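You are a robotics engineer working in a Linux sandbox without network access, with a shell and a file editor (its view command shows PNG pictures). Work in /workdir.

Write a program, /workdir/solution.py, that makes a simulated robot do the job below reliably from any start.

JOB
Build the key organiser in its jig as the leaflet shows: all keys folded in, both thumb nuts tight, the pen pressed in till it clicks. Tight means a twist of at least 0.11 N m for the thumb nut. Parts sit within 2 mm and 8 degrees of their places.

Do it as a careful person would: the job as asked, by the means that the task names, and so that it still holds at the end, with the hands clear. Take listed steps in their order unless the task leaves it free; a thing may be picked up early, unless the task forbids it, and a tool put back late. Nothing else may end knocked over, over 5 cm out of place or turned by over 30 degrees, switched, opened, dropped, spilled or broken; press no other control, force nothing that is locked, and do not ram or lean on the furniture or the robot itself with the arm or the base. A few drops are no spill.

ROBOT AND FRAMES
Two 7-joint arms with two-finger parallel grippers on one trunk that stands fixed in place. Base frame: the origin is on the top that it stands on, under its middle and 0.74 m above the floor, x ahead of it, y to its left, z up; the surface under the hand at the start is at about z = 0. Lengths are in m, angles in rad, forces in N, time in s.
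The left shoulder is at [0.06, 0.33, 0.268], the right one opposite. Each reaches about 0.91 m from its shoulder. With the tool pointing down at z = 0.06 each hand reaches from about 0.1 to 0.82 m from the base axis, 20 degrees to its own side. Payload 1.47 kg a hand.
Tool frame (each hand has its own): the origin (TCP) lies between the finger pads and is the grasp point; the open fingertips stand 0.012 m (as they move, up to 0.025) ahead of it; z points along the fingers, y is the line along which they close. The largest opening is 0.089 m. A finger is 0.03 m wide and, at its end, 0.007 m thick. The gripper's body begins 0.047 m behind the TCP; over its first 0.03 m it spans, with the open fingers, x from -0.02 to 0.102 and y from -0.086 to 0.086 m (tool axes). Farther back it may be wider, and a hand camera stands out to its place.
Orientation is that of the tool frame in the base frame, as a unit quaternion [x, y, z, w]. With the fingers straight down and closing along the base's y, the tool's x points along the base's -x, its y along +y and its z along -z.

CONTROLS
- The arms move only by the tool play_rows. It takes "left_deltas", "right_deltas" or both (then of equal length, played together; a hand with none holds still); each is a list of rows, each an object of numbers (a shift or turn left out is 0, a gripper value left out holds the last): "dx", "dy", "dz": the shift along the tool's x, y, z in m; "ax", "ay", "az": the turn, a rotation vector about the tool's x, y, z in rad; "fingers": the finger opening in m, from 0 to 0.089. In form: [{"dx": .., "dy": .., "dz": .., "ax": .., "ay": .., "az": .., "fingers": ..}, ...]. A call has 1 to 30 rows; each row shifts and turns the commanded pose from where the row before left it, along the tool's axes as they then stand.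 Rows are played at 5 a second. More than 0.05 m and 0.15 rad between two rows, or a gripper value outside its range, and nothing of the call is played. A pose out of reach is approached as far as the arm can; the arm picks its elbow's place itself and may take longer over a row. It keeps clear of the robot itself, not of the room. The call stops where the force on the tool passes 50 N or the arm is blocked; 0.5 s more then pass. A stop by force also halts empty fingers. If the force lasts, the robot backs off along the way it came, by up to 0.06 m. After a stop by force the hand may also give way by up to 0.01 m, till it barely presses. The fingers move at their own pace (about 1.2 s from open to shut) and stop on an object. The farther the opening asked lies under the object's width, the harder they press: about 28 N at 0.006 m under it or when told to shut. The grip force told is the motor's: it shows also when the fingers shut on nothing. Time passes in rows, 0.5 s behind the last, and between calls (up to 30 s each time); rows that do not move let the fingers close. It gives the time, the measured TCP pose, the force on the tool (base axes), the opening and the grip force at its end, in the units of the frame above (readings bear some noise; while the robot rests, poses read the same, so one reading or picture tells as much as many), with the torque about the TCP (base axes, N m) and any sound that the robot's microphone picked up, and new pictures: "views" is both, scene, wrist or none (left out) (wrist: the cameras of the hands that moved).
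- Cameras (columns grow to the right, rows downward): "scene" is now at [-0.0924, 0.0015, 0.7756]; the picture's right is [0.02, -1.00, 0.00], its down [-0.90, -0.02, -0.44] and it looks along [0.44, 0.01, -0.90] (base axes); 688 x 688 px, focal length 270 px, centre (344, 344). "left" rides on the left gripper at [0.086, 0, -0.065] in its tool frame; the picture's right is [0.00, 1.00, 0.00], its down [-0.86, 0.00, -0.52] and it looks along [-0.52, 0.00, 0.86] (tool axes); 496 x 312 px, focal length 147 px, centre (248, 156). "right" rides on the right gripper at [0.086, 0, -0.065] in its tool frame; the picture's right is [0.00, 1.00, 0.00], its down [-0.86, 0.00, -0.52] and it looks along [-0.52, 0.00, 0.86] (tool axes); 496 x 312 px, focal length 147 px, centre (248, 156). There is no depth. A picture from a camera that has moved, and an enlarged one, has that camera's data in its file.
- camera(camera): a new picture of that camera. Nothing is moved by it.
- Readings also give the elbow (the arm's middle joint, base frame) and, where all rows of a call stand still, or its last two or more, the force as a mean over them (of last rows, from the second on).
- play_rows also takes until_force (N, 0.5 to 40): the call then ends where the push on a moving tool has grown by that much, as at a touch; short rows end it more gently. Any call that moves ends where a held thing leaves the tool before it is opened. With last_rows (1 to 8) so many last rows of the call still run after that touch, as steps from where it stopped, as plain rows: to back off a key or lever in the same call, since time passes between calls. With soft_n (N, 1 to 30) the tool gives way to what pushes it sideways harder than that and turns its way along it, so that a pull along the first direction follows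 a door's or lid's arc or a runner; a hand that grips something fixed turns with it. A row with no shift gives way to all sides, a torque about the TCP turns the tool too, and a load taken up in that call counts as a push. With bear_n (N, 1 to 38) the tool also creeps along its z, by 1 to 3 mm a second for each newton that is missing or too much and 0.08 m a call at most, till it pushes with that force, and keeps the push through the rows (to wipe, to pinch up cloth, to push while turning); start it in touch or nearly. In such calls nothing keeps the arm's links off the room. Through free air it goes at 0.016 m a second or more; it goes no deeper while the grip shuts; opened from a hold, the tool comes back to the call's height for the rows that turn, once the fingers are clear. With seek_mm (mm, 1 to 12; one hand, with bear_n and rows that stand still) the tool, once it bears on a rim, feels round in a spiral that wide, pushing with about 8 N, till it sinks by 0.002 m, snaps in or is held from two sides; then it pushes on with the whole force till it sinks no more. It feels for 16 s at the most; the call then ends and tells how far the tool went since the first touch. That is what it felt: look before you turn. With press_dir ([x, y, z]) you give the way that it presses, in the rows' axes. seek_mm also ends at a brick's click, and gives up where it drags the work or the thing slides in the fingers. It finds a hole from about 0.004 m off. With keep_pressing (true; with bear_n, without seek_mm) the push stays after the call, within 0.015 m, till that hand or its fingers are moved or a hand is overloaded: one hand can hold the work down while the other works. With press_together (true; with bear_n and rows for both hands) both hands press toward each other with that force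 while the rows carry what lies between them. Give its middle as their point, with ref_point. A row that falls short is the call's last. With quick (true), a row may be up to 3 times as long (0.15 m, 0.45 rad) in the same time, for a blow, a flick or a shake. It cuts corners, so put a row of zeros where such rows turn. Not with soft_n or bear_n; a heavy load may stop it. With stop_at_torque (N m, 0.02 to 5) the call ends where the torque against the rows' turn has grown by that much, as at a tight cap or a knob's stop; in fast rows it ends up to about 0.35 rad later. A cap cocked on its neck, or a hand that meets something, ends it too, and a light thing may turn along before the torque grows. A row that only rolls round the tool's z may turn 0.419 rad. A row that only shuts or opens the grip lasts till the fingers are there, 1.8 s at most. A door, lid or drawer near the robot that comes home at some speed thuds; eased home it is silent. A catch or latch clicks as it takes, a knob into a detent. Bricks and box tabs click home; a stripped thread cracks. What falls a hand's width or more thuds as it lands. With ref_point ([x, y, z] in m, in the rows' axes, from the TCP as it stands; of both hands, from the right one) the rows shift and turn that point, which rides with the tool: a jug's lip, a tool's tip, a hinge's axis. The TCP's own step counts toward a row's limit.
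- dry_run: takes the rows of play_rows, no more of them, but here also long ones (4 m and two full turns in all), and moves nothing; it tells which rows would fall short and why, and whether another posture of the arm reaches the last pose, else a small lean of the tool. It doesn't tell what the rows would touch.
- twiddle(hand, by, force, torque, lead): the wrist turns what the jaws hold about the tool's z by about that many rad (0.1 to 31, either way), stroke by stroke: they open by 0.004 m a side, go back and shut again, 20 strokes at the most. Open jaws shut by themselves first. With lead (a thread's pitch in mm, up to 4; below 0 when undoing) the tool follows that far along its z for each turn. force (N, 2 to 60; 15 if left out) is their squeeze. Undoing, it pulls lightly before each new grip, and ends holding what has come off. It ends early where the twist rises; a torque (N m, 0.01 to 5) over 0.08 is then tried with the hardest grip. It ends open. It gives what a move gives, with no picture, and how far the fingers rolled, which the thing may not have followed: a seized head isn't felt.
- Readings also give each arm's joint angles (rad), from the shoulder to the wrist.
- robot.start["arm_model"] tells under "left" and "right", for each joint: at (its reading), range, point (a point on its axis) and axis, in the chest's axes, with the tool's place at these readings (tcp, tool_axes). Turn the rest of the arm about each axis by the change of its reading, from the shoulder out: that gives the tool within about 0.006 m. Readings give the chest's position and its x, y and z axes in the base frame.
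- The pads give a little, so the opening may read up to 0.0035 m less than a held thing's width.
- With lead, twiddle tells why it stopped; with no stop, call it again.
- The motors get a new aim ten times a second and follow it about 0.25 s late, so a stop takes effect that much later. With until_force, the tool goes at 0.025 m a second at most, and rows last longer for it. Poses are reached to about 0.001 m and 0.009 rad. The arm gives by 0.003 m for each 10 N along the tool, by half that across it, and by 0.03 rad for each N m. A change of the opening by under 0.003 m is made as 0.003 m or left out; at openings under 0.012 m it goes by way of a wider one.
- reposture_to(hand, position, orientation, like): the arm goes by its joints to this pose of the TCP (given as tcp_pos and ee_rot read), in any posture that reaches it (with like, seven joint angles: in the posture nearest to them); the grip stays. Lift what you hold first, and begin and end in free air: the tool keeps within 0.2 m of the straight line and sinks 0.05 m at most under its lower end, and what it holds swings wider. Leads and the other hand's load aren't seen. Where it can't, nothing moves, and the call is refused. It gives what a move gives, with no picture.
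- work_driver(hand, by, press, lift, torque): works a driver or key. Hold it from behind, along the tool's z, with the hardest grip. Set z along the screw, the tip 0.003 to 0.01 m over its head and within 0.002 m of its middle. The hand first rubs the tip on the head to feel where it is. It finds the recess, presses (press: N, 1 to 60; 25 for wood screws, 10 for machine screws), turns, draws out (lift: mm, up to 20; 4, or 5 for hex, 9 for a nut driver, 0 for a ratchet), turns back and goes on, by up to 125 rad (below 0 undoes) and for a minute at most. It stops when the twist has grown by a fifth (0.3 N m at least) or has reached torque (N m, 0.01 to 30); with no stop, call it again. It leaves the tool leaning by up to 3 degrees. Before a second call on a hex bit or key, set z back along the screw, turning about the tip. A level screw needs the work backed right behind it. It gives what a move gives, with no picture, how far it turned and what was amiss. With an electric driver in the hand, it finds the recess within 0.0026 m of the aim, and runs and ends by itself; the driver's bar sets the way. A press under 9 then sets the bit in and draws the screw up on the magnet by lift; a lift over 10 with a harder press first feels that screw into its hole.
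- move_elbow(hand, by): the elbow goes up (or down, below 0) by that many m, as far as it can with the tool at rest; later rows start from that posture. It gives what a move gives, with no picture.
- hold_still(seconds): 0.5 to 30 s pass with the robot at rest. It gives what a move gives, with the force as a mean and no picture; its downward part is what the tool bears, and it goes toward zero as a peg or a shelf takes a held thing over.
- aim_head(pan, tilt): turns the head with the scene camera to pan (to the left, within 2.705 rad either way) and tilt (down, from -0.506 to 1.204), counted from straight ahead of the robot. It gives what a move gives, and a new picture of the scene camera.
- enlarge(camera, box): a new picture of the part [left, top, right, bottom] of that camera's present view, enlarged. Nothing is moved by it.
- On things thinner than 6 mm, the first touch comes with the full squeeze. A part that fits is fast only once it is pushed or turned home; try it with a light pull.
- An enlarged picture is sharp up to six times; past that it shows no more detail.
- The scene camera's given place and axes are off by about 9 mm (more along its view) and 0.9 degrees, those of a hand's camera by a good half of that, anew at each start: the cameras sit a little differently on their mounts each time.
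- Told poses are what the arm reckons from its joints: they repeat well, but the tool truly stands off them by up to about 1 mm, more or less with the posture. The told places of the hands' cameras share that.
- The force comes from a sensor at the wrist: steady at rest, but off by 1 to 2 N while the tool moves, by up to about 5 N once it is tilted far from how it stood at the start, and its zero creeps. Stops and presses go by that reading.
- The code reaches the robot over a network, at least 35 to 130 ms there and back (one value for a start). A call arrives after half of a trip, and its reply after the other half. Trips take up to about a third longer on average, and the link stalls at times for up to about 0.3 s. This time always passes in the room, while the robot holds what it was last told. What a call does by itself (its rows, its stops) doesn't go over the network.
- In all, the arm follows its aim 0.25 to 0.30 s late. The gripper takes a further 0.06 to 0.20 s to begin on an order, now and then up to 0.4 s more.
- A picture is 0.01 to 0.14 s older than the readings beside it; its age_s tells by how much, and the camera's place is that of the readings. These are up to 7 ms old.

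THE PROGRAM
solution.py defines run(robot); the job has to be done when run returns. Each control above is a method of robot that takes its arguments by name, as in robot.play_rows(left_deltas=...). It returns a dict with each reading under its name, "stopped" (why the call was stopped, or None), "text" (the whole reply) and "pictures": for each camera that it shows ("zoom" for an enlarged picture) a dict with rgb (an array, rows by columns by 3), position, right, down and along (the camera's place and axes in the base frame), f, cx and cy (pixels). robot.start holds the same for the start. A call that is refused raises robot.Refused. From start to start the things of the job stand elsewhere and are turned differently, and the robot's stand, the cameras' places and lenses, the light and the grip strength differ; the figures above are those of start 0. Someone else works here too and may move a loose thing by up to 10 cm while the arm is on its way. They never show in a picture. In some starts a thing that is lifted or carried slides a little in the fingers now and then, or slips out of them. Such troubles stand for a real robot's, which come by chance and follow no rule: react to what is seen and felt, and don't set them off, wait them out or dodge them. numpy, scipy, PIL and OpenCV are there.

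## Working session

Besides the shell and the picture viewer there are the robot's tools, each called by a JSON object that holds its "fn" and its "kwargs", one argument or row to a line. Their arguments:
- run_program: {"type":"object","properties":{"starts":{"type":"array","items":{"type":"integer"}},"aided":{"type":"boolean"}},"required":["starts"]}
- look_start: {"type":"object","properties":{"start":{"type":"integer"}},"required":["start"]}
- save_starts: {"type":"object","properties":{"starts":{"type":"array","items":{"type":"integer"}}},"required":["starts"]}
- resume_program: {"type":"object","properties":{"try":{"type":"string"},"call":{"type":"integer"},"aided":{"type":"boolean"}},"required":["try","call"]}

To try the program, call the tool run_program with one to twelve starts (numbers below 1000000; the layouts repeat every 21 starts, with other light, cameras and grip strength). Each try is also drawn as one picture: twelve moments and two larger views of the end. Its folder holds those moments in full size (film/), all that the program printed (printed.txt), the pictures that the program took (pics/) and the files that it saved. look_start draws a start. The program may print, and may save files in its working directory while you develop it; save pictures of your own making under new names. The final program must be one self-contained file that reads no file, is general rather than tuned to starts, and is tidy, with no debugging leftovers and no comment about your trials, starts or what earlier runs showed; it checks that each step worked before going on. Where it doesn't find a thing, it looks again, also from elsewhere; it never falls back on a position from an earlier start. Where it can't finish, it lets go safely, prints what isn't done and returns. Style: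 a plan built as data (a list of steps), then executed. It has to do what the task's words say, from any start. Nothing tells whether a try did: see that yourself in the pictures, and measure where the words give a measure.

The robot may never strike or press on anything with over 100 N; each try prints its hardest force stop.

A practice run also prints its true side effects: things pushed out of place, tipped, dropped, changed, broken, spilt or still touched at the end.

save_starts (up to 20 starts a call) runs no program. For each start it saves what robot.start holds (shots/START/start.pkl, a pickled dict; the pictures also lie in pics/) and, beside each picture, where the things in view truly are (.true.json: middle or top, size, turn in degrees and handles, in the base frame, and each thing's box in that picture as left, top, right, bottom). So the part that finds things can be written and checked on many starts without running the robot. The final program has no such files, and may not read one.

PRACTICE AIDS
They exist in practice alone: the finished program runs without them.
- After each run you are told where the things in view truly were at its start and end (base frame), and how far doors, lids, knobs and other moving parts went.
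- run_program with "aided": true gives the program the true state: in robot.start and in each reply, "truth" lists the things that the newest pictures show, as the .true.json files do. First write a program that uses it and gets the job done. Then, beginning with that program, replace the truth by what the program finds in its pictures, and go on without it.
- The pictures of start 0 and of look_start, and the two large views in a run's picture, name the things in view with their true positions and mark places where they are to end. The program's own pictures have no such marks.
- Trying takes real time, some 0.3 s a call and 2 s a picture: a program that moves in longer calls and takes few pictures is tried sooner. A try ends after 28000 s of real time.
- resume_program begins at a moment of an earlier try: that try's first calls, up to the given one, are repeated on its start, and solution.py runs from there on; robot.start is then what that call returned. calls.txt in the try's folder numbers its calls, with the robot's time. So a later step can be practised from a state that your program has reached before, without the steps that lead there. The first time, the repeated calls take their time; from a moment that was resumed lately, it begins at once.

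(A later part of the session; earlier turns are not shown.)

```bash
cd /workdir; cat src/j_job.py; cat dev/hooks.py dev/tape.py dev/replay.py dev/build.py dev/lg
```

```text
# ---------------------------------------------------------------- the work

TIGHT, THREAD_LEAD = 0.13, 0.8
ATTEMPTS = 6
SLIPPED = np.array([5 * MM, 0.7 * MM, 4 * MM, 2 * DEG, 12 * DEG, 5 * DEG])


class Builder:
    """Fetches the parts and puts them in their places."""

    def __init__(self, robot, plan):
        self.arms = []
        self.arms += [Arm(robot, name, self.arms) for name in ("left", "right")]
        self.mover = Mover(self.arms)
        self.scene = Scene(self.arms, self.mover, [step.kind for step in plan])

    def do(self, step):
        """Does a step, trying again where something goes amiss, and tells if it is done."""
        for _ in range(ATTEMPTS):
            try:
                step.method(self, self.fetch(step), step)
                return True
            except Dropped as dropped:
                print(dropped)
                self.scene.lose(dropped.thing)
            except Trouble as trouble:
                print(trouble)
                for arm in self.arms:
                    if arm.held:
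                        arm.held.misses += 1
        return False

    def seats(self, step):
        """The equal poses of a step's part in its place."""
        base = self.scene.jig.frame @ BASE_IN_JIG if self.scene.base is None else self.scene.base
        return [base @ step.seat @ spin for spin in step.kind.turns]

    # ---- getting a part into a hand

    def fetch(self, step):
        """Gets the step's part into a hand in a hold that lets it go to its place: that arm."""
        for _ in range(6):
            arm = next((arm for arm in self.arms if arm.held), None) or self.pick(self.scene.find(step.kind), step)
            if arm.held.use == LAY or arm.held.misses > 1:
                self.lay_down(arm)
            elif arm.held.use == PASS:
                self.hand_over(arm)
            else:
                return arm
        raise Trouble(f"the {step.kind.name} could not be brought into a good hold")

    def pick(self, thing, step):
        """Looks at a thing from near and takes it: the arm that holds it."""
        arm = chosen = None
        for _ in range(4):
            options = options_for(thing, self.scene.solids(thing))
            if not options:
                self.scene.lose(thing)
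                raise Trouble(f"there is no room to take the {thing.kind.name}")
            near = [option for option in options if chosen and (option.use == chosen.use or chosen.use == LAY)
                    and option.cost < chosen.cost + 1 and np.less(apart(option.tool, chosen.tool), (20 * MM, 14 * DEG)).all()]
            if near and options[0].cost > near[0].cost - 3:
                self.take(arm, thing, near[0])
                return arm
            arm, chosen = self.go_over(options, step)
            if abs(arm.gap - chosen.hold.opening) > 3 * MM:
                arm.grip(chosen.hold.opening)
            self.scene.confirm(arm, thing)
        raise Trouble(f"the {thing.kind.name} looks different each time")

    def go_over(self, options, step):
        """Brings a hand above the best of the options that it can carry through: the arm and the option."""
        options = options[:70]
        costs = np.array([[option.cost for option in options]] * 2)
        direct = [index for index, option in enumerate(options) if option.use == FIT]
        seats = self.seats(step)[::1 + len(step.kind.turns) // 5]
        for arm, row in zip(self.arms, costs):
            if direct:
                ends = np.array([[seat @ options[index].hold.tool] for index in direct for seat in seats])
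                row[direct] += self.mover.postures(arm, ends)[1].reshape(len(direct), -1).min(1)
        stranded = [options[index]._replace(use=LAY) for index in direct]
        costs = np.c_[costs, np.array([[option.cost + 5 for option in stranded]] * 2)]
        options = options + stranded
        chains = [[hoisted(option.tool @ slid(z=-40 * MM)), option.tool @ slid(z=-14 * MM), option.tool] for option in options]
        arm, index = self.mover.go_to_best(chains, costs)
        return arm, options[index]

    def take(self, arm, thing, option):
        """Closes the hand on a thing and lifts it."""
        arm.reach(option.tool @ slid(z=-12 * MM), gap=option.hold.opening)
        try:
            self.close_on(arm, thing, option)
        except Trouble:
            self.scene.lose(thing)
            raise
        self.scene.loose.remove(thing)
        arm.held = thing
        arm.move(shifted(arm.aim, 12 * MM * Z), stride=6 * MM)
        self.mover.rise(arm)

    def close_on(self, arm, thing, option):
        """Feels the last of the way to a hold and shuts the fingers; where that fails, draws back."""
        hold, back = option.hold, option.tool @ slid(z=-25 * MM)
        if arm.feel(option.tool @ slid(z=option.on_floor * 3 * MM), 3) and (inverse(arm.tool) @ option.tool)[2, 3] > 3 * MM:
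            arm.move(back)
            raise Trouble(f"the fingers met something on their way to the {thing.kind.name}")
        if option.on_floor and bite(hold) < 2.5 * MM:
            arm.bear(4, gap=0)
        else:
            arm.grip(0)
        if abs(arm.gap - hold.width + 1 * MM) > 3.5 * MM:
            arm.grip(hold.opening)
            arm.move(back)
            raise Trouble(f"the fingers did not close on the {thing.kind.name} as they should")
        thing.grip, thing.hold, thing.use, thing.misses = inverse(arm.tool) @ thing.frame, hold, option.use, 0
        thing.grip[1, 3] -= (thing.grip @ hold.tool)[1, 3]

    def sight_held(self, arm, view):
        """Renews the grip of the thing in the hand from a picture.

        A small thing shows its depth poorly, so it is taken to keep that unless the picture says otherwise."""
        thing, own = arm.held, view.seen_from(view.tool)

        def fitted(start, depth):
            slack = np.array([5 * MM, 0.4 * MM, depth, 1.5 * DEG, 5 * DEG, 5 * DEG])
            grip = refine(thing.shape, start, [own], (4, 2.5, 1.5, 0.8, 0.6), prior=start, slack=slack)
            return support(thing.shape, grip, [own])[0], grip

        merit, grip = fitted(thing.grip, (0.7 if np.ptp(thing.shape.points) > 0.1 else 0.08) * MM)
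        if merit < 0.5:
            starts = [nudged(thing.grip, np.array([x * MM, 0, 0, 0, tilt * DEG, 0]))
                      for x in (0, 3, -3, 6, -6, 10, -10) for tilt in (0, 10, -10)]
            starts.append(search(thing.shape, thing.kind.paint, [thing.grip], [own], SLIPPED))
            best = max((fitted(start, 0.5 * MM) for start in starts), key=lambda each: each[0])
            merit, grip = best if best[0] > merit + 0.08 else (merit, grip)
        if merit < 0.3:
            raise Trouble(f"the {thing.kind.name} does not sit in the fingers as it should")
        thing.grip, thing.frame = grip, view.tool @ grip

    def lay_down(self, arm):
        """Sets the thing in the hand down on a free spot of the table, as upright as may be."""
        thing, width = arm.held, arm.held.hold.width
        frame, _ = laid(thing.shape, inverse(thing.grip), width)
        reach = np.linalg.norm(thing.shape.points - thing.shape.middle, axis=1).max()
        spots = np.array([(x, y, 10 * MM) for x in np.arange(0.2, 0.42, 0.02) for y in np.arange(-0.5, 0.5, 0.02)])
        solids = self.scene.solids() + [(each.shape, each.frame) for each in self.mover.standing]
        room = np.min([shape.distance(apply(inverse(where), spots)) for shape, where in solids], axis=0) - reach
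        prices = 6 * shortfall(room, 55 * MM) + 3 * np.linalg.norm(spots - (0.33, arm.chain.shoulder[1] / 4, 0), axis=1)
        chains, costs = [], []
        for index in np.argsort(prices)[:12:2]:
            for yaw in np.arange(12) * 30 * DEG:
                place = level(spots[index] * (1, 1, 0), yaw) @ shifted(frame, -apply(frame, thing.shape.middle) * (1, 1, 0))
                tool = place @ inverse(thing.grip)
                chains.append([hoisted(tool, thing), shifted(tool, 8 * MM * Z), tool])
                room = clearances(hand(width, width + SPARE), [shifted(tool, 3 * MM * Z)], solids)[0]
                costs.append(prices[index] + 50 * shortfall(room, 2 * MM))
        _, index = self.mover.go_to_best(chains, costs, [arm])
        arm.move(chains[index][1])
        arm.feel(shifted(chains[index][2], -4 * MM * Z), 2.5)
        arm.let_go(width + SPARE)
        arm.move(arm.aim @ slid(z=-20 * MM))
        self.mover.rise(arm)
        if tilt_of(thing.frame) < 40 * DEG:
            thing.frame = righted(thing.frame)
        thing.frame = thing.kind.tidy(shifted(thing.frame, -Z * apply(thing.frame, thing.shape.points)[:, 2].min()))
        thing.views = []
        self.scene.loose.append(thing)

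    def hand_over(self, giver):
        """Passes the thing in the air to the other hand, which takes it as it must be held."""
        thing, taker = giver.held, giver.other
        first = thing.hold._replace(tool=inverse(thing.grip))
        meetings = [(frame, hold) for hold in second_holds(thing.kind, first)[:6]
                    for frame in meeting_poses(first.tool, hold.tool, -np.sign(giver.chain.shoulder[1]))]
        if not meetings:
            thing.use = LAY
            return
        takes = np.array([[frame @ hold.tool @ slid(z=-back * MM) for back in (90, 0)] for frame, hold in meetings])
        postures, costs = self.mover.postures(taker, takes)
        costs += [hold_cost(hold) + max(tool[2, 2], 0) for (_, hold), tool in zip(meetings, takes[:, 1])]
        _, index = self.mover.go_to_best([[frame @ first.tool] for frame, _ in meetings], costs, [giver])
        hold = meetings[index][1]
        self.mover.travel(taker, takes[index, 0], postures[index], beside=True)
        taker.reach(thing.frame @ hold.tool @ slid(z=-35 * MM), gap=hold.opening)
        view, others = taker.snap(box_round(thing.shape, thing.frame, 6 * MM), 5), giver.screens(giver.tool, giver.gap)
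        frame = search(thing.shape, thing.kind.paint, [thing.frame], [view], NEARLY * 0.6)
        frame = refine(thing.shape, frame, [view], (2, 1.2, 0.8, 0.6), others, thing.frame, NEARLY * 0.4)
        taken = Thing(thing.kind, frame if likeness(thing.kind, frame, [view], others) > POSSIBLE else thing.frame)
        taker.reach(taken.frame @ hold.tool @ slid(z=-14 * MM))
        self.close_on(taker, taken, Option(0, FIT, hold, taken.frame @ hold.tool, False))
        giver.let_go(first.width + SPARE)
        taker.held = taken
        giver.move(giver.aim @ slid(z=-80 * MM))
        taker.move(taker.aim @ slid(z=-40 * MM))

    # ---- putting a part in its place

    def present(self, arm, step):
        """Holds the part beside and above its place and sees both in one picture: the tool's pose for that place."""
        thing, scene = arm.held, self.scene
        for _ in range(3):
            chains, costs = [], []
            for seat in self.seats(step):
                goal = seat @ inverse(thing.grip)
                above = hoisted(shifted(goal, (step.entry + 16) * MM * Z), thing)
                hidden, tool = min((self.hindrance(arm, above @ slid(x * MM, y * MM)) + math.hypot(x, y) / 150, (x, y))
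                                   for x in (0, -20, -40) for y in (0, 25, -25, 36, -36))
                chains.append([hoisted(above @ slid(*np.array(tool) * MM), thing), shifted(goal, step.entry * MM * Z), goal])
                costs.append(hidden)
            self.mover.go_to_best(chains, costs, [arm])
            view = arm.snap(np.vstack([box_round(JIG, scene.jig.frame, 2 * MM), box_round(thing.shape, thing.frame, 4 * MM)]), 4)
            self.sight_held(arm, view)
            if scene.sight_jig(view):
                return self.goal_for(arm, step)
            print("the jig is not where it was")
            scene.find_jig()
        raise Trouble("the jig cannot be made out from near")

    def hindrance(self, arm, tool):
        """The share of the posts' tops that the camera would not see from this pose."""
        base = self.scene.jig.frame @ BASE_IN_JIG
        points = apply(base, POSTS.skin[POSTS.skin[:, 2] > 22 * MM][::3])
        return 3 * (1 - arm.sight(tool).shows(points, [(arm.held.shape, tool @ arm.held.grip)], 15).mean())

    def goal_for(self, arm, step):
        thing = arm.held
        seat = min(self.seats(step), key=lambda each: apart(each, thing.frame)[1])
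        if thing.kind.round:
            seat = pose(seat[:3, 3], righted(thing.frame)[:3, :3])
        return seat @ inverse(thing.grip)

    def lower(self, arm, step, force):
        """Lowers the part into its place till it touches: how far above its seat it then is, in mm."""
        goal = self.present(arm, step)
        arm.reach(shifted(goal, (step.entry + 12) * MM * Z), shifted(goal, (step.entry + 4) * MM * Z))
        arm.feel(shifted(goal, -2.5 * MM * Z), force)
        return self.height(arm, step)

    def height(self, arm, step):
        return (arm.held.frame[2, 3] - self.seats(step)[0][2, 3]) / MM

    def release(self, arm):
        """Opens the hand and draws it back."""
        thing = arm.let_go(arm.held.hold.width + 10 * MM)
        arm.move(arm.aim @ slid(z=-12 * MM), hoisted(arm.aim @ slid(z=-45 * MM)))
        return thing

    def inspect(self, arm, step, thing):
        """Books a part as built if a picture, or else one from another side, shows it in its place."""
        scene = self.scene
        seat = min(self.seats(step), key=lambda each: apart(each, thing.frame)[1])
        thing.seat, thing.frame = inverse(scene.base) @ seat, seat
        scene.built.append(thing)
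        for again in (False, True):
            if again:
                arm = self.look_down_at(thing.centre, yaw_of(arm.tool))
            view = arm.snap(box_round(JIG, scene.jig.frame, 2 * MM), 4)
            scene.sight_jig(view)
            if scene.is_seated(thing, view):
                scene.wanted[thing.kind] -= 1
                return
        scene.built.remove(thing)
        scene.lose(thing)
        raise Trouble(f"the {thing.kind.name} does not lie as it should")

    def look_down_at(self, place, unlike):
        yaws = np.arange(12) * 30 * DEG
        goals = [[down_at(np.r_[place[:2], 0.11], yaw)] for yaw in yaws]
        return self.mover.go_to_best(goals, 2 - 2 * np.cos(yaws - unlike))[0]

    def drop_in(self, arm, step):
        """For the post scale, which goes into the pocket as far as the fingers let it and sinks the rest."""
        if self.lower(arm, step, 3) > step.entry - 0.9 and arm.held.misses:
            arm.bear(6, seek_mm=2)
        if self.height(arm, step) > step.entry - 0.9:
            arm.move(shifted(arm.aim, 10 * MM * Z))
            raise Trouble("the post scale caught on the pocket's rim")
        self.inspect(arm, step, self.release(arm))

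    def slide_on(self, arm, step):
        """For parts that go down over the posts; one that lands on a post's top feels round for it."""
        thing, firm = arm.held, bite(arm.held.hold) > 2.5 * MM
        early = self.lower(arm, step, 5 if firm else 2.5) - step.entry
< truncated lines 286-318 >
...               if arm.held:
                    self.lay_down(arm)
                arm.move(shifted(arm.aim, Z * max(0.15 - arm.aim[2, 3], 0.001)))
            except (Trouble, Dropped) as trouble:
                print(trouble)


# ---------------------------------------------------------------- the plan

Step = namedtuple("Step", "words kind seat entry method")


def seat_at(post, height):
    """A pose on the post scale, in mm: on one of its posts with x pointing inward, or (post 0) in its middle."""
    return level(np.array([post * POST_AT, 0, height]) * MM, math.pi * (post > 0))


def over_posts(words, kind, height, posts=(0,)):
    return [Step(words, kind, seat_at(post, height), POST_TOP - height, Builder.slide_on) for post in posts]


PLAN = [
    Step("lay the post scale in the jig's pocket", A_POST_SCALE, seat_at(0, 0), 4.6, Builder.drop_in),
    *over_posts("put a brass key on its post, folded in", A_BRASS_KEY, 6.8, (1, -1)),
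    *over_posts("put the liner on the posts", A_LINER, 9.0),
    *over_posts("put a steel key on its post, folded in", A_STEEL_KEY, 11.0, (1, -1)),
    *over_posts("put a spacer ring on its post", A_RING, 13.2, (1, -1)),
    *over_posts("put the pen scale on the posts, slot up", A_PEN_SCALE, 16.2),
    *[Step("screw a thumb nut on tight", A_NUT, seat_at(post, 30.2), 7.8, Builder.screw_on) for post in (1, -1)],
    Step("press the pen in till it clicks", A_PEN, seat_at(0, 22.7), 4.5, Builder.press_in),
]


def run(robot):
    builder, left = Builder(robot, PLAN), list(PLAN)
    try:
        builder.scene.survey()
        while left and builder.do(left[0]):
            print("done:", left.pop(0).words)
    except Trouble as trouble:
        print(trouble)
    builder.finish()
    for step in left:
        print("NOT DONE:", step.words)
# dev only: records every reply, can replay a recording, prints diagnostics
import pickle, time, traceback, os, zlib
np.set_printoptions(precision=2, suppress=True, linewidth=200)
REPLAY = None  # (path, number of calls)
import faulthandler, builtins
LOG = open('log.txt', 'w', buffering=1); faulthandler.enable(LOG)
def print(*a): builtins.print(*a, file=LOG)
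U6 = np.array([MM] * 3 + [DEG] * 3)
class Tape:
    def __init__(s, robot, old=None, upto=0):
        s.robot, s.log, s.old, s.upto = robot, [], old, upto
        s.Refused = robot.Refused
        s.start = old['start'] if old else robot.start
        s.truth = []
    def __getattr__(s, name):
        def f(**a):
            n = len(s.log)
            if s.old and n < s.upto:
                nm, _, r = s.old['log'][n]
                if nm != name: raise SystemExit(f'replay differs at call {n + 1}: {nm} vs {name}')
            else:
                try: r = getattr(s.robot, name)(**a)
                except s.Refused as e: r = str(e)
            s.log.append((name, a, r))
            if isinstance(r, str): print(f'  #{n + 1} {name} refused: {r[:200]}'); raise s.Refused(r)
            if r.get('truth'): s.truth = r['truth']
            if r.get('stopped') and 'until_force' not in a: print(f'  #{n + 1} {name} stopped: {r["stopped"][:110]}')
            if name == 'twiddle': print(f'  #{n + 1} twiddle', {k: v for k, v in a.items() if k != 'hand'}, r['time_s'], np.array(r[a['hand'] + '_tcp_pos']) * 1000, r[a['hand'] + '_ft_force'], r[a['hand'] + '_ft_torque'], r[a['hand'] + '_finger_gap'], [l[:230] for l in r['text'].split('\n') if not l.startswith(('left_', 'right_', 'chest', 'head', 'time_s', 'truth'))])
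            for k in r:
                if 'sound' in k and r[k]: print(f'  #{n + 1} sound: {r[k]}')
            return r
        return f
TAPE = None
def wrap(cls, name, after):
    f = getattr(cls, name)
    def g(*a, **k):
        r = f(*a, **k); after(r, *a, **k); return r
    setattr(cls, name, g)
def no(): return f' #{len(TAPE.log)}'
def brief(t): return f'{t.kind.name[:7]} {t.merit:.2f} {(t.centre * 1000).round().astype(int).tolist()} t{tilt_of(t.frame) / DEG:.0f}'
wrap(Scene, 'find_fixtures', lambda r, s: print(no(), 'fixtures', [brief(t) for t in [s.jig] + s.boards + s.mover.standing]))
wrap(Scene, 'take_stock', lambda r, s, c, kinds, v: print(no(), 'stock', [brief(t) for t in s.loose if t.kind in kinds]))
wrap(Scene, 'confirm', lambda r, s, arm, t: print(no(), 'confirm', arm.name, brief(t), len(t.views)))
wrap(Builder, 'go_over', lambda r, s, *a: print(no(), 'over', r[0].name, r[1].use, f'cost {r[1].cost:.1f} w{r[1].hold.width / MM:.0f} lean{math.acos(min(1, -r[1].tool[2, 2])) / DEG:.0f}', 'floor' * bool(r[1].on_floor), r[0].joints))
wrap(Builder, 'close_on', lambda r, s, arm, t, o: print(no(), f'closed gap {arm.gap / MM:.1f} bite {bite(o.hold) / MM:.1f} grip-plan', (offset_of(t.grip, inverse(o.hold.tool)) / U6)[:3]))
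wrap(Scene, 'is_seated', lambda r, s, t, v: print(no(), 'seated', r, round(s.last[0], 2), round(s.last[2], 2), s.last[1] / U6))
wrap(Builder, 'lay_down', lambda r, s, arm: print(no(), 'laid', brief(s.scene.loose[-1])))
wrap(Builder, 'hand_over', lambda r, s, arm: print(no(), 'handed over'))
_sh = Builder.sight_held
def sight_held(s, arm, view):
    before = arm.held.grip; _sh(s, arm, view)
    print(no(), 'held', offset_of(arm.held.grip, before) / U6, f'{support(arm.held.shape, arm.held.frame, [view])[0]:.2f} gap {arm.gap / MM:.1f}')
Builder.sight_held = sight_held
_sj = Scene.sight_jig
def sight_jig(s, view):
    before = s.jig.frame; r = _sj(s, view)
    print(no(), 'jig', r, offset_of(s.jig.frame, before) / U6, f'z{s.jig.frame[2, 3] / MM:.1f} sup {support(JIG, s.jig.frame, [view], s.screens())[0]:.2f}',
          *(('posts', (inverse(s.jig.frame) @ s.base)[:2, 3] / MM, round(yaw_of(inverse(s.jig.frame) @ s.base) / DEG, 2), np.round(support(POSTS, s.base, [view], s.screens(s.built[0])), 2)) if s.built and r else ()))
    return r
Scene.sight_jig = sight_jig
wrap(Builder, 'lower', lambda r, s, arm, step, *a: print(no(), f'lowered to {r:.1f} of {step.entry:.1f} F', arm.force, 'off', (inverse(s.scene.base @ step.seat) @ arm.held.frame)[:2, 3] / MM, f't={TAPE.log[-1][2]["time_s"]}'))
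KINDS = {k.name: k for k in (A_LEAFLET, A_BOARD, A_JIG) + BRASS_SET + STEEL_SET}
STATES = []
def pack(t): return dict(kind=t.kind.name, frame=t.frame, merit=t.merit, seat=getattr(t, 'seat', None), shape='B' if t.shape is BRASS_BOARD else 'S' if t.shape is STEEL_BOARD else None)
def unpack(d):
    t = Thing(KINDS[d['kind']], d['frame'], [], d['merit']); t.seat = d['seat']
    if d['shape']: t.shape = dict(B=BRASS_BOARD, S=STEEL_BOARD)[d['shape']]
    return t
_do = Builder.do
def do(s, step):
    c = s.scene; n = next(i for i, e in enumerate(PLAN) if e is step)
    if n < SKIP[0]: return True
    STATES.append(dict(step=n, call=len(TAPE.log) + SKIP[1], mounts=[a.mount for a in s.arms], aims=[a.aim for a in s.arms], jig=pack(c.jig), base=c.base, sides=s.mover.sides,
                       **{k: [pack(t) for t in v] for k, v in dict(boards=c.boards, loose=c.loose, built=c.built, standing=s.mover.standing).items()}))
    return _do(s, step)
Builder.do = do
SKIP = [0, 0]
def restore(c, st):
    for a, m, aim in zip(c.arms, st['mounts'], st['aims']): a.mount, a.aim = m, aim; a.read(TAPE.robot.start)
    c.jig, c.base, c.mover.sides = unpack(st['jig']), st['base'], st['sides']
    c.boards, c.loose, c.built, c.mover.standing = ([unpack(d) for d in st[k]] for k in ('boards', 'loose', 'built', 'standing'))
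    for b in c.boards: c.homes.update(dict.fromkeys(BRASS_SET if b.shape is BRASS_BOARD else STEEL_SET, b))
    for t in c.built: c.wanted[t.kind] -= 1
RESUME = None
_run = run
def run(robot):
    global TAPE
    TAPE = Tape(robot)
    if RESUME:
        TAPE.start, st = pickle.loads(zlib.decompress(RESUME))
        for p in TAPE.start['pictures'].values(): p['rgb'] = np.zeros(p['rgb'], 'u1')
        SKIP[:] = st['step'], st['call']; Scene.survey = lambda c: restore(c, st)
    t = time.process_time()
    try: _run(TAPE)
    except BaseException: print(traceback.format_exc()[-1500:])
    finally:
        builtins.print('END', *open('log.txt').read().splitlines()[-1:])
        print('calls', len(TAPE.log), 'cpu', round(time.process_time() - t), 'time', next((r['time_s'] for _, _, r in TAPE.log[::-1] if 'time_s' in r and not isinstance(r, str)), 0))
        for nm, a, r in TAPE.log:
            if nm == 'enlarge' and not isinstance(r, str): r['pictures']['zoom']['rgb'] = None
        start = dict(TAPE.start); start['pictures'] = {k: dict(p, rgb=p['rgb'].shape) for k, p in start['pictures'].items()}
        pickle.dump(dict(start=start, log=TAPE.log, states=STATES), open('tape.pkl', 'wb'))
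exec(open('/workdir/dev/all.py').read())
def tape(r): 
    d=glob.glob(f'/workdir/runs/{r}*/tape.pkl')[0]; T=pickle.load(open(d,'rb'))
    for r,f in zip([r for nm,a,r in T['log'] if nm=='enlarge'],sorted(glob.glob(d[:-8]+'pics/*zoom.png'),key=lambda f:int(f.split('/')[-1].split('_')[0]))): r['pictures']['zoom']['rgb']=np.array(Image.open(f).convert('RGB'))
    return T
def show(T,a,b,h=None,n=260):
    for i in range(a-1,min(b,len(T['log']))):
        nm,ar,r=T['log'][i]
        if isinstance(r,str): print(i+1,nm,'REFUSED',r[:n]); continue
        if nm in('enlarge','dry_run'): continue
        k=h or ('left' if 'left_deltas' in ar or ar.get('hand')=='left' else 'right')
        rows=ar.get(k+'_deltas',[])
        print(i+1,nm,k[0],len(rows),{a:b for a,b in ar.items() if 'deltas' not in a and a not in('hand','position','orientation','like')},r['time_s'],np.array(r[k+'_tcp_pos'])*1000,'F',r[k+'_ft_force'],'T',r[k+'_ft_torque'],'g',round(r[k+'_finger_gap']*1000,1),(r['stopped'] or '')[:n])
def pics(T,idx,k=1): return [cv2.resize(T['log'][i-1][2]['pictures']['zoom']['rgb'],None,fx=k,fy=k,interpolation=cv2.INTER_AREA) for i in idx]
def aims(T):
    """yields call number, hand, rows, args, aim, tool, reply"""
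    aim={}; last={}
    for i,(nm,ar,r) in enumerate(T['log']):
        if isinstance(r,str) or nm in('enlarge','dry_run'): continue
        for k in ('left','right'):
            tool=pose(r[k+'_tcp_pos'],Rotation.from_quat(r[k+'_ee_rot']).as_matrix())
            if nm=='reposture_to' and ar['hand']==k: aim[k]=pose(ar['position'],Rotation.from_quat(ar['orientation']).as_matrix())
            elif k+'_deltas' in ar and k in aim:
                for row in ar[k+'_deltas']: aim[k]=aim[k]@pose([row.get(c,0) for c in('dx','dy','dz')],turn([row.get(c,0) for c in('ax','ay','az')],1))
            else: continue
            yield i+1,k,nm,ar,aim[k],tool,r
            if r['stopped']: aim[k]=tool
def snap_at(T,n):
    """the joined picture whose last tile is call n"""
    log=T['log']; i=n-1; idx=[]
    while log[i][0]=='enlarge': idx.insert(0,i); i-=1
    boxes=np.array([log[i][1]['box'] for i in idx]); cols=len(set(boxes[:,0]))
    ims=[log[i][2]['pictures']['zoom']['rgb'] for i in idx]
    return np.vstack([np.hstack(ims[k:k+cols]) for k in range(0,len(ims),cols)])
def fit(im,w=620): return cv2.resize(im,None,fx=w/im.shape[1],fy=w/im.shape[1],interpolation=cv2.INTER_AREA)
KINDS={k.name:k for k in (A_LEAFLET,A_BOARD,A_JIG)+BRASS_SET+STEEL_SET}
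U6=np.array([MM]*3+[DEG]*3)
def views_of_run(r):
    V=pickle.load(open(f'/workdir/runs/{r}/views.pkl','rb'))
    for e in V:
        v=View(e['rgb'],e['camera'],e['focal'],e['centre'],[(s,e['tool']) for s in (fingers(e['gap']),linkage(e['gap']),PALM)]); v.tool=e['tool']; e['view']=v
    return V
# python3 dev/replay.py RUN : replays a run with the code it was run with; saves its views to runs/RUN/views.pkl
import sys,os,pickle,glob
import numpy as np
from PIL import Image
run=sys.argv[1]; d=f'/workdir/runs/{run}/'
T=pickle.load(open(d+'tape.pkl','rb'))
for r,f in zip([r for nm,a,r in T['log'] if nm=='enlarge'],sorted(glob.glob(d+'pics/*zoom.png'),key=lambda f:int(f.split('/')[-1].split('_')[0]))): r['pictures']['zoom']['rgb']=np.array(Image.open(f).convert('RGB'))
for p in T['start']['pictures'].values(): p['rgb']=np.zeros(p['rgb'],'u1')
os.makedirs('/tmp/rp_'+run,exist_ok=True); os.chdir('/tmp/rp_'+run)
G={}; exec(compile(open(d+'solution.py').read(),'solution.py','exec'),G)
class Stub:
    class Refused(Exception): pass
    start=T['start']
    def __getattr__(s,n): raise SystemExit
G['TAPE']=tape=G['Tape'](Stub(),T,len(T['log']))
views=[]; snap=G['Arm'].snap
def rec(arm,*a,**k):
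    v=snap(arm,*a,**k); h=arm.held
    views.append(dict(call=len(tape.log),arm=arm.name,gap=arm.gap,view=v,why=sys._getframe(1).f_code.co_name,held=h and h.kind.name,grip=h and h.grip.copy(),
        built=[(t.kind.name,t.seat) for t in B[0].scene.built],jig=B[0].scene.jig and B[0].scene.jig.frame.copy()))
    return v
G['Arm'].snap=rec
B=[]; init=G['Builder'].__init__
def i2(s,*a): B.append(s); init(s,*a)
G['Builder'].__init__=i2
import resource,time
if len(sys.argv)>2:
    import tracemalloc; tracemalloc.start(); peak={}; cpu={}
    def watch(holder,name):
        f=holder[name] if isinstance(holder,dict) else getattr(holder,name)
        def g(*a,**k):
            base=tracemalloc.get_traced_memory()[0]; tracemalloc.reset_peak(); t=time.process_time()
            try: return f(*a,**k)
            finally: peak[name]=max(peak.get(name,0),(tracemalloc.get_traced_memory()[1]-base)>>20); cpu[name]=round(cpu.get(name,0)+time.process_time()-t,1)
        holder.__setitem__(name,g) if isinstance(holder,dict) else setattr(holder,name,g)
    for n in ('clearances','propose','search','refine','likeness'): watch(G,n)
    for n in ('postures','way'): watch(G['Mover'],n)
    import atexit; atexit.register(lambda: print(peak,cpu,'now',tracemalloc.get_traced_memory()[0]>>20,'rss',resource.getrusage(0).ru_maxrss>>10))
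try: G['_run'](tape)
except BaseException as e: print('ended',repr(e),len(tape.log))
for e in views:
    v=e.pop('view'); e.update(rgb=v.rgb,camera=v.camera,focal=v.focal,centre=v.centre+.5,tool=v.tool)
pickle.dump(views,open(d+'views.pkl','wb')); print(run,len(views),'views')
import sys,glob,pickle,zlib
# python3 dev/build.py [hooks.py ...] [RUN_startS:STEP] : concatenates src into solution.py; RUN:STEP embeds the state for resume_program
files=sorted(glob.glob('/workdir/src/*.py'))
text=''.join(open(f).read() for f in files)
for extra in sys.argv[1:]:
    if ':' in extra:
        run,step=extra.split(':'); T=pickle.load(open(f'/workdir/runs/{run}/tape.pkl','rb'))
        st=[s for s in T['states'] if s['step']==int(step)][0]
        text+=f'\nRESUME = {zlib.compress(pickle.dumps((T["start"],st)))!r}\n'; print('resume',run,'call',st['call'])
    else: text+='\n\n'+open(extra).read()
open('/workdir/solution.py','w').write(text)
compile(text,'solution.py','exec'); print(len(text.splitlines()),'lines')
#!/bin/bash
# dev/lg RUN [all] : the log without routine lines
for d in /workdir/runs/$1*; do echo "== $(basename $d)"; if [ -n "$2" ]; then grep -v "NOT DONE" $d/log.txt; else grep -v -E "NOT DONE|^done|jig True|confirm|closed gap|held \[|stock|seated True|over (left|right) fit|lowered to [0-5]\.|fixtures" $d/log.txt; fi | cut -c1-210 | uniq -c | sed 's/^ *1 //' ; done
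```

```bash
cd /workdir; sed -n 280,325p src/j_job.py; cat dev/all.py; cat dev/sub.py; cat dev/data.py; cat dev/det.py | head -80; ls shots | head -50
```

```text
        self.inspect(arm, step, self.release(arm))

    def slide_on(self, arm, step):
        """For parts that go down over the posts; one that lands on a post's top feels round for it."""
        thing, firm = arm.held, bite(arm.held.hold) > 2.5 * MM
        early = self.lower(arm, step, 5 if firm else 2.5) - step.entry
        if early > -4 and firm:
            arm.bear(6, seek_mm=3)
        if self.height(arm, step) > step.entry - 4:
            thing.grip = inverse(arm.tool) @ shifted(thing.frame, -np.clip(early + 0.4, -2.5, 2.5) * MM * Z)
            arm.move(shifted(arm.aim, 10 * MM * Z))
            raise Trouble(f"the {step.kind.name} missed the post")
        self.inspect(arm, step, self.release(arm))

    def screw_on(self, arm, step):
        self.lower(arm, step, 3)
        thing, arm.held = arm.held, None
        for _ in range(5):
            reply = arm.call("twiddle", hand=arm.name, by=31, force=25, torque=TIGHT, lead=THREAD_LEAD)
            print((arm.tool @ thing.grip)[2, 3] - self.seats(step)[0][2, 3])
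            if reply["stopped"]:
                break
        arm.held = thing
        arm.held = None
        arm.grip(0.032)
        arm.move(arm.aim @ slid(z=-12 * MM), hoisted(arm.aim @ slid(z=-45 * MM)))
        self.inspect(arm, step, thing)

    def press_in(self, arm, step):
        self.lower(arm, step, 3)
        reply = arm.play(arm.rows([shifted(arm.aim, -12 * MM * Z)], 2 * MM), until_force=25)
        print(reply["text"][-300:], self.height(arm, step))
        self.inspect(arm, step, self.release(arm))

    def finish(self):
        """Sets down what is still held and takes both hands clear."""
        for arm in self.arms:
            try:
                if arm.held:
                    self.lay_down(arm)
                arm.move(shifted(arm.aim, Z * max(0.15 - arm.aim[2, 3], 0.001)))
            except (Trouble, Dropped) as trouble:
                print(trouble)


# ---------------------------------------------------------------- the plan
import glob,pickle,json,time,sys
for _f in sorted(glob.glob('/workdir/src/*.py')): exec(compile(open(_f).read(),_f,'exec'))
from PIL import Image
np.set_printoptions(precision=3,suppress=True,linewidth=200)
def draw(view,items,k=1,others=()):
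    im=cv2.resize(view.rgb,None,fx=k,fy=k,interpolation=cv2.INTER_CUBIC if k>=1 else cv2.INTER_AREA)
    for sh,fr in items:
        t=trace(sh,fr,view,others)
        for p,r in zip(t.pixels,t.rim): cv2.circle(im,tuple(((p+0.5)*k*16-8).astype(int)),10,(0,255,0) if r else (255,255,0),-1,cv2.LINE_AA,4)
    return im
def sheet(ims,cols,out='/workdir/pics/m.png'):
    H=max(i.shape[0] for i in ims);W=max(i.shape[1] for i in ims); m=np.zeros((H*math.ceil(len(ims)/cols),W*cols,3),'u1')
    for n,i in enumerate(ims):
        if i.ndim==2: i=np.dstack([(i*255).clip(0,255).astype('u1')]*3)
        m[n//cols*H:,n%cols*W:][:i.shape[0],:i.shape[1]]=i
    Image.fromarray(m).save(out)
def start_of(s): return pickle.load(open(f'/workdir/shots/{s}/start.pkl','rb'))
def sub(p,a,b):
    p='/workdir/src/'+p if '/' not in p else p
    t=open(p).read(); assert t.count(a)==1,(p,a[:60],t.count(a)); open(p,'w').write(t.replace(a,b))
exec(open('/workdir/dev/all.py').read())
import os
DIRS={int(d.split('start')[1]):d for d in sorted(glob.glob('/workdir/runs/00[89]_start*'))}
def load(s,verbose=False):
    d=pickle.load(open(DIRS[s]+'/log.pkl','rb')); L=d['log']; mounts={}; c=f'/tmp/mount{s}.pkl'
    T=list({(t['name'],tuple(t['centre'])):t for t in d['truth']}.values())
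    def view(l):
        v=View(l['rgb'],l['tool']@mounts[l['h']],l['f'],l['c'],[(x,l['tool']) for x in(fingers(l['gap']),linkage(l['gap']),PALM)] if l['tag'] in('over','board') else []); v.tool=l['tool']; v.gap=l['gap']; return v
    if os.path.exists(c) and not verbose: mounts=pickle.load(open(c,'rb'))
    else:
      for h in ('left','right'):
        t0=time.time(); F=[l for l in L if l['h']==h and l['tag']=='open']; mounts[h]=told=F[0]['mount']
        v=view(F[0]); sh=fingers(v.gap); 
        D=search(sh,black,[v.tool],[v],np.array([7*MM]*3+[0.3*DEG]*3))
        D=refine(sh,D,[v],(4,3,2,1.2,0.8,0.6),prior=v.tool,slack=np.array([8*MM]*3+[0.3*DEG]*3))
        mounts[h]=inverse(inverse(v.tool)@D)@mounts[h]; first=mounts[h]
        BB=[l for l in L if l['tag']=='board']; BL=max(([l for l in P if l['h']==h] for P in (BB[:2],BB[2:])),key=len)
        for it in range(2):
            v=view(F[0]); S=[(v,sh,refine(sh,v.tool,[v],(1.5,.8,.6)),True)]; E=[]
            for l in BL:
                vv=view(l); t=min([t for t in T if 'board' in t['name']],key=lambda t:np.linalg.norm(np.array(t['centre'][:2])-l['tool'][:2,3]))
                f0=level(t['centre'][:2]+[0.0006],t['yaw']*DEG)
                f=search(BOARD,grey,[f0],[vv],np.array([4*MM]*3+[.5*DEG]*3),(3,1.8,1.2),120); f=refine(BOARD,f,[vv],(1.5,.8,.6)); S.append((vv,BOARD,f,False)); E.append(np.r_[offset_of(f,f0)/([MM]*3+[DEG]*3),support(BOARD,f,[vv])[0]])
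            mounts[h]=calibration(S)@mounts[h]
            if verbose and it: print(s,h,np.round(E,1).tolist(),'fing',np.round(offset_of(S[0][2],v.tool)/([MM]*3+[DEG]*3),2),'d',np.round(offset_of(mounts[h],first)/([MM]*3+[DEG]*3),1),round(time.time()-t0,1))
      pickle.dump(mounts,open(c,'wb'))
    return [view(l) for l in L if l['tag']=='over'],[view(l) for l in L if l['tag']=='board'],T
if __name__=='__main__' and sys.argv[0].endswith('data.py'):
    for s in map(int,sys.argv[1:]): load(s,True)
exec(open('/workdir/dev/data.py').read())
NAMES={'leaflet':'leaflet','parts board':'board','jig':'jig','post scale':'post scale','brass key':'brass','liner':'liner','steel key':'steel','spacer ring':'ring','pen scale':'pen scale','thumb nut':'nut','pen':'mini pen'}
def mid(sh): return (sh.points.max(0)+sh.points.min(0))/2
def err(kind,fr,T):
    c=apply(fr,mid(kind.shape)); ts=[t for t in T if NAMES[kind.name] in t['name']]
    if not ts: return 999,None
    t=min(ts,key=lambda t:np.linalg.norm(c-t['centre'])); return np.linalg.norm((c-t['centre'])[:2 if kind.pitch>2.5 else 3])*1000,t
0
1
10
11
12
13
14
15
16
17
18
19
2
3
4
5
6
7
8
9
```

```bash
cd /workdir; dev/lg 019_start18 all | tail -45; dev/lg 019_start5 all | tail -50
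```

```text
  #269 twiddle {'by': 31, 'force': 25, 'torque': 0.13, 'lead': 0.8} 437.1 [408.1 172.7  68.4] [-0.5, 0.5, 0.0] [-0.08, -0.08, -0.01] 0.0308 ['fingers rolled: 15.708', 'strokes: 6']
0.0021194163012471443
  #270 twiddle stopped: the twist at the wrist rose to the torque asked for
  #270 twiddle {'by': 31, 'force': 25, 'torque': 0.13, 'lead': 0.8} 470.4 [408.4 173.1  68.5] [-0.1, 0.3, 0.2] [-0.05, -0.02, -0.01] 0.0305 ['fingers rolled: 3.194', 'strokes: 4', 'stopped: the twist at the wri
0.0022225296598765223
 #274 jig True [ 0.03 -0.32 -0.51 -0.02 -0.15 -0.08] z-0.1 sup 0.64 posts [0. 0.] -0.0 [0. 0.]
 #274 seated True 0.76 2.2 [ 1.01 -0.45  0.61 -0.85 -1.   -0.01]
done: screw a thumb nut on tight
 #277 over right fit cost 0.2 w20 lean22  [-0.04 -0.44  0.    2.9   0.56  0.78  1.12]
 #278 confirm right thumb n 2.35 [330, -256, 8] t19 1
 #281 closed gap 19.2 bite 5.5 grip-plan [-0.01  0.08  0.21]
 #291 held [ 0.   -0.01  0.    1.28 -0.59 -1.42] 0.58 gap 19.2
 #291 jig True [-0.68  0.64 -0.48  0.13  0.5  -0.01] z-0.6 sup 0.59 posts [-0.55 -0.18] 0.17 [ 0.63 22.  ]
 #293 lowered to 6.0 of 7.8 F [0.1 0.3 0.7] off [ 0.21 -0.18] t=491.3
  #294 twiddle {'by': 31, 'force': 25, 'torque': 0.13, 'lead': 0.8} 554.5 [370.2  89.1  71.3] [-0.3, 0.2, 0.5] [-0.03, -0.04, 0.0] 0.0297 ['fingers rolled: 18.151', 'strokes: 7']
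0.006318195183948015
  #295 twiddle {'by': 31, 'force': 25, 'torque': 0.13, 'lead': 0.8} 615.8 [370.7  88.1  71.2] [0.1, 0.3, 0.5] [-0.04, 0.01, 0.0] 0.0297 ['fingers rolled: 15.708', 'strokes: 6']
0.006217400823904859
  #296 twiddle stopped: the twist at the wrist rose to the torque asked for
  #296 twiddle {'by': 31, 'force': 25, 'torque': 0.13, 'lead': 0.8} 650.4 [370.9  87.6  71.1] [-0.1, 0.4, 0.5] [-0.06, -0.02, -0.01] 0.0297 ['fingers rolled: 4.067', 'strokes: 4', 'stopped: the twist at the wri
0.0061201155528128395
 #304 jig True [ 0.02 -0.91  0.95  0.1  -0.16 -0.08] z0.3 sup 0.57 posts [0. 0.] 0.0 [0. 0.]
 #304 seated True 0.82 2.3 [ 0.66  0.6   1.05 -1.54 -1.18 -0.01]
done: screw a thumb nut on tight
 #306 over right pass cost 3.7 w62 lean0 floor [ 0.89 -0.36  0.04  2.84  0.02  0.66  1.02]
the pen is not where it was seen
 #315 stock ['pen 1.93 [236, -95, 5] t105']
 #317 over left pass cost 4.0 w62 lean7 floor [ 1.09  0.14  0.05  2.3   0.17  0.69 -2.24]
 #319 confirm left pen 2.25 [236, -95, 5] t112 3
 #322 closed gap 62.4 bite 4.1 grip-plan [ 1.36 -0.1   0.28]
 #331 closed gap 6.7 bite 5.0 grip-plan [ 0.63 -0.1   0.04]
 #334 handed over
 #340 held [-4.36  0.88  0.44 -1.28  8.94  0.58] 0.49 gap 5.9
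 #340 jig True [ 0.17  0.73 -0.36 -0.29 -0.12 -0.  ] z-0.0 sup 0.73 posts [0. 0.] 0.0 [0. 0.]
 #342 lowered to 6.9 of 4.5 F [-0.2  0.2 -0.2] off [-0.34 -0.58] t=709.2
: [0.958, 0.654, 0.0, 1.569, -0.021, 1.08, -0.211]
right_elbow: [0.1859, -0.1501, 0.4691]
right joints allow a turn about the tool's z of: [3.665, -3.316]
chest position: [0.0, 0.0001, 0.268]
chest axes: [[1.0, 0.0, 0.0002], [0.0, 1.0, 0.0001], [-0.0002, -0.0001, 1.0]]
head pan, tilt: [0.073, 1.201] 4.558676088555785
 #347 jig True [ 0.29 -0.24  0.11  0.04 -0.05  0.11] z0.1 sup 0.70 posts [0. 0.] 0.0 [0. 0.]
 #347 seated True 0.55 2.11 [ 0.1   0.18  0.52  1.87 -2.54  1.19]
done: press the pen in till it clicks
calls 349 cpu 108 time 716.4
 #288 over left fit cost 0.0 w20 lean0  [ 0.94  0.27  0.03  2.11 -0.01  0.75 -0.59]
 #290 confirm left thumb n 2.35 [335, -80, 6] t0 1
 #293 closed gap 20.1 bite 5.5 grip-plan [ 0.31 -0.03  0.65]
 #303 held [ 0.19 -0.07  0.03  0.12 -0.26 -2.92] 0.52 gap 20.1
 #303 jig True [ 1.1   0.68 -0.47  0.02 -0.25 -0.16] z-0.6 sup 0.65 posts [-0.62 -0.12] 0.49 [ 0.58 44.  ]
 #305 lowered to 5.0 of 7.8 F [ 0.2 -0.7  0.8] off [-0.5  -0.21] t=394.3
  #306 twiddle {'by': 31, 'force': 25, 'torque': 0.13, 'lead': 0.8} 457.4 [171.5 -25.2  68.6] [0.1, 0.0, 0.2] [0.01, 0.01, -0.01] 0.0307 ['fingers rolled: 17.628', 'strokes: 7']
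0.003019163850160392
  #307 twiddle {'by': 31, 'force': 25, 'torque': 0.13, 'lead': 0.8} 520.4 [171.8 -25.9  65.7] [0.2, -0.2, 0.0] [0.03, 0.04, -0.01] 0.0304 ['fingers rolled: 15.708', 'strokes: 6']
0.0001113119289587669
  #308 twiddle stopped: the twist at the wrist rose to the torque asked for
  #308 twiddle {'by': 31, 'force': 25, 'torque': 0.13, 'lead': 0.8} 556.1 [172.2 -25.5  64.9] [0.0, -0.1, 0.0] [0.03, 0.01, -0.01] 0.0295 ['fingers rolled: 4.468', 'strokes: 4', 'stopped: the twist at the wrist
-0.000688721833456557
 #316 jig True [-0.36  0.07 -0.04 -0.17  0.06 -0.01] z-0.6 sup 0.73 posts [-0.2  -0.53] 0.36 [ 0.49 22.  ]
 #316 seated True 0.79 2.23 [ 0.44 -0.7   0.75 -0.46  0.18  0.  ]
done: screw a thumb nut on tight
 #318 over right fit cost 0.0 w20 lean0  [-0.5  -0.68  0.01  3.04  0.01  0.78  1.6 ]
 #319 confirm right thumb n 2.30 [259, -438, 14] t0 1
 #322 closed gap 20.1 bite 5.5 grip-plan [-0.1  -0.06  0.13]
 #330 held [-0.22 -0.15 -0.04 -0.37  0.58 -2.21] 0.66 gap 19.2
 #330 jig True [-0.44 -0.71  0.45  0.03  0.07  0.17] z-0.2 sup 0.62 posts [-0.1 -0.3] 0.25 [ 0.69 22.  ]
 #332 lowered to 4.9 of 7.8 F [-0.7 -0.3 -0.4] off [-0.54 -0.42] t=580.4
  #333 twiddle {'by': 31, 'force': 25, 'torque': 0.13, 'lead': 0.8} 644.9 [ 224.5 -103.6   67.9] [-0.8, -0.2, -0.9] [0.03, -0.14, 0.0] 0.0295 ['fingers rolled: 17.279', 'strokes: 7']
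0.002661783018149594
  #334 twiddle {'by': 31, 'force': 25, 'torque': 0.13, 'lead': 0.8} 708.4 [ 223.9 -104.1   66.6] [-0.6, -0.6, -0.6] [0.09, -0.12, 0.0] 0.0295 ['fingers rolled: 15.708', 'strokes: 6']
0.0013650122275027654
  #335 twiddle stopped: the twist at the wrist rose to the torque asked for
  #335 twiddle {'by': 31, 'force': 25, 'torque': 0.13, 'lead': 0.8} 743.9 [ 222.6 -103.6   66.8] [-0.5, -0.2, -0.7] [0.03, -0.09, -0.01] 0.0295 ['fingers rolled: 4.922', 'strokes: 4', 'stopped: the twist at the
0.0015735202049165509
 #339 jig True [-0.04  0.13 -0.17 -0.12  0.2  -0.  ] z-0.3 sup 0.75 posts [0. 0.] -0.0 [0. 0.]
 #339 seated True 0.77 2.2 [ 0.93 -0.2   1.03 -0.76 -0.59 -0.  ]
done: screw a thumb nut on tight
 #341 over right fit cost 0.1 w6 lean0 floor [-0.13 -0.71 -0.01  3.06  0.    0.79  1.44]
 #343 confirm right pen 2.28 [279, -364, 22] t0 1
the fingers did not close on the pen as they should
 #355 stock ['pen 2.05 [280, -359, 8] t180']
there is no room to take the pen
 #361 stock ['pen 2.05 [280, -359, 7] t180']
there is no room to take the pen
 #367 stock ['pen 2.08 [280, -359, 7] t180']
there is no room to take the pen
 #373 stock ['pen 2.03 [279, -358, 14] t180']
 #375 over right pass cost 2.6 w62 lean0 floor [-0.12 -0.71 -0.01  3.06 -0.01  0.8  -0.13]
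 #377 confirm right pen 2.40 [284, -359, 18] t149 1
there is no room to take the pen
 #383 stock ['pen 1.92 [280, -359, 14] t5']
 #387 over left fit cost 0.9 w6 lean13 floor [ 1.24  0.8   0.04  1.31 -0.03  0.8  -0.3 ]
 #389 confirm left pen 2.33 [280, -363, 23] t0 1
the left hand did not get to its goal: None
calls 392 cpu 128 time 834.6
```

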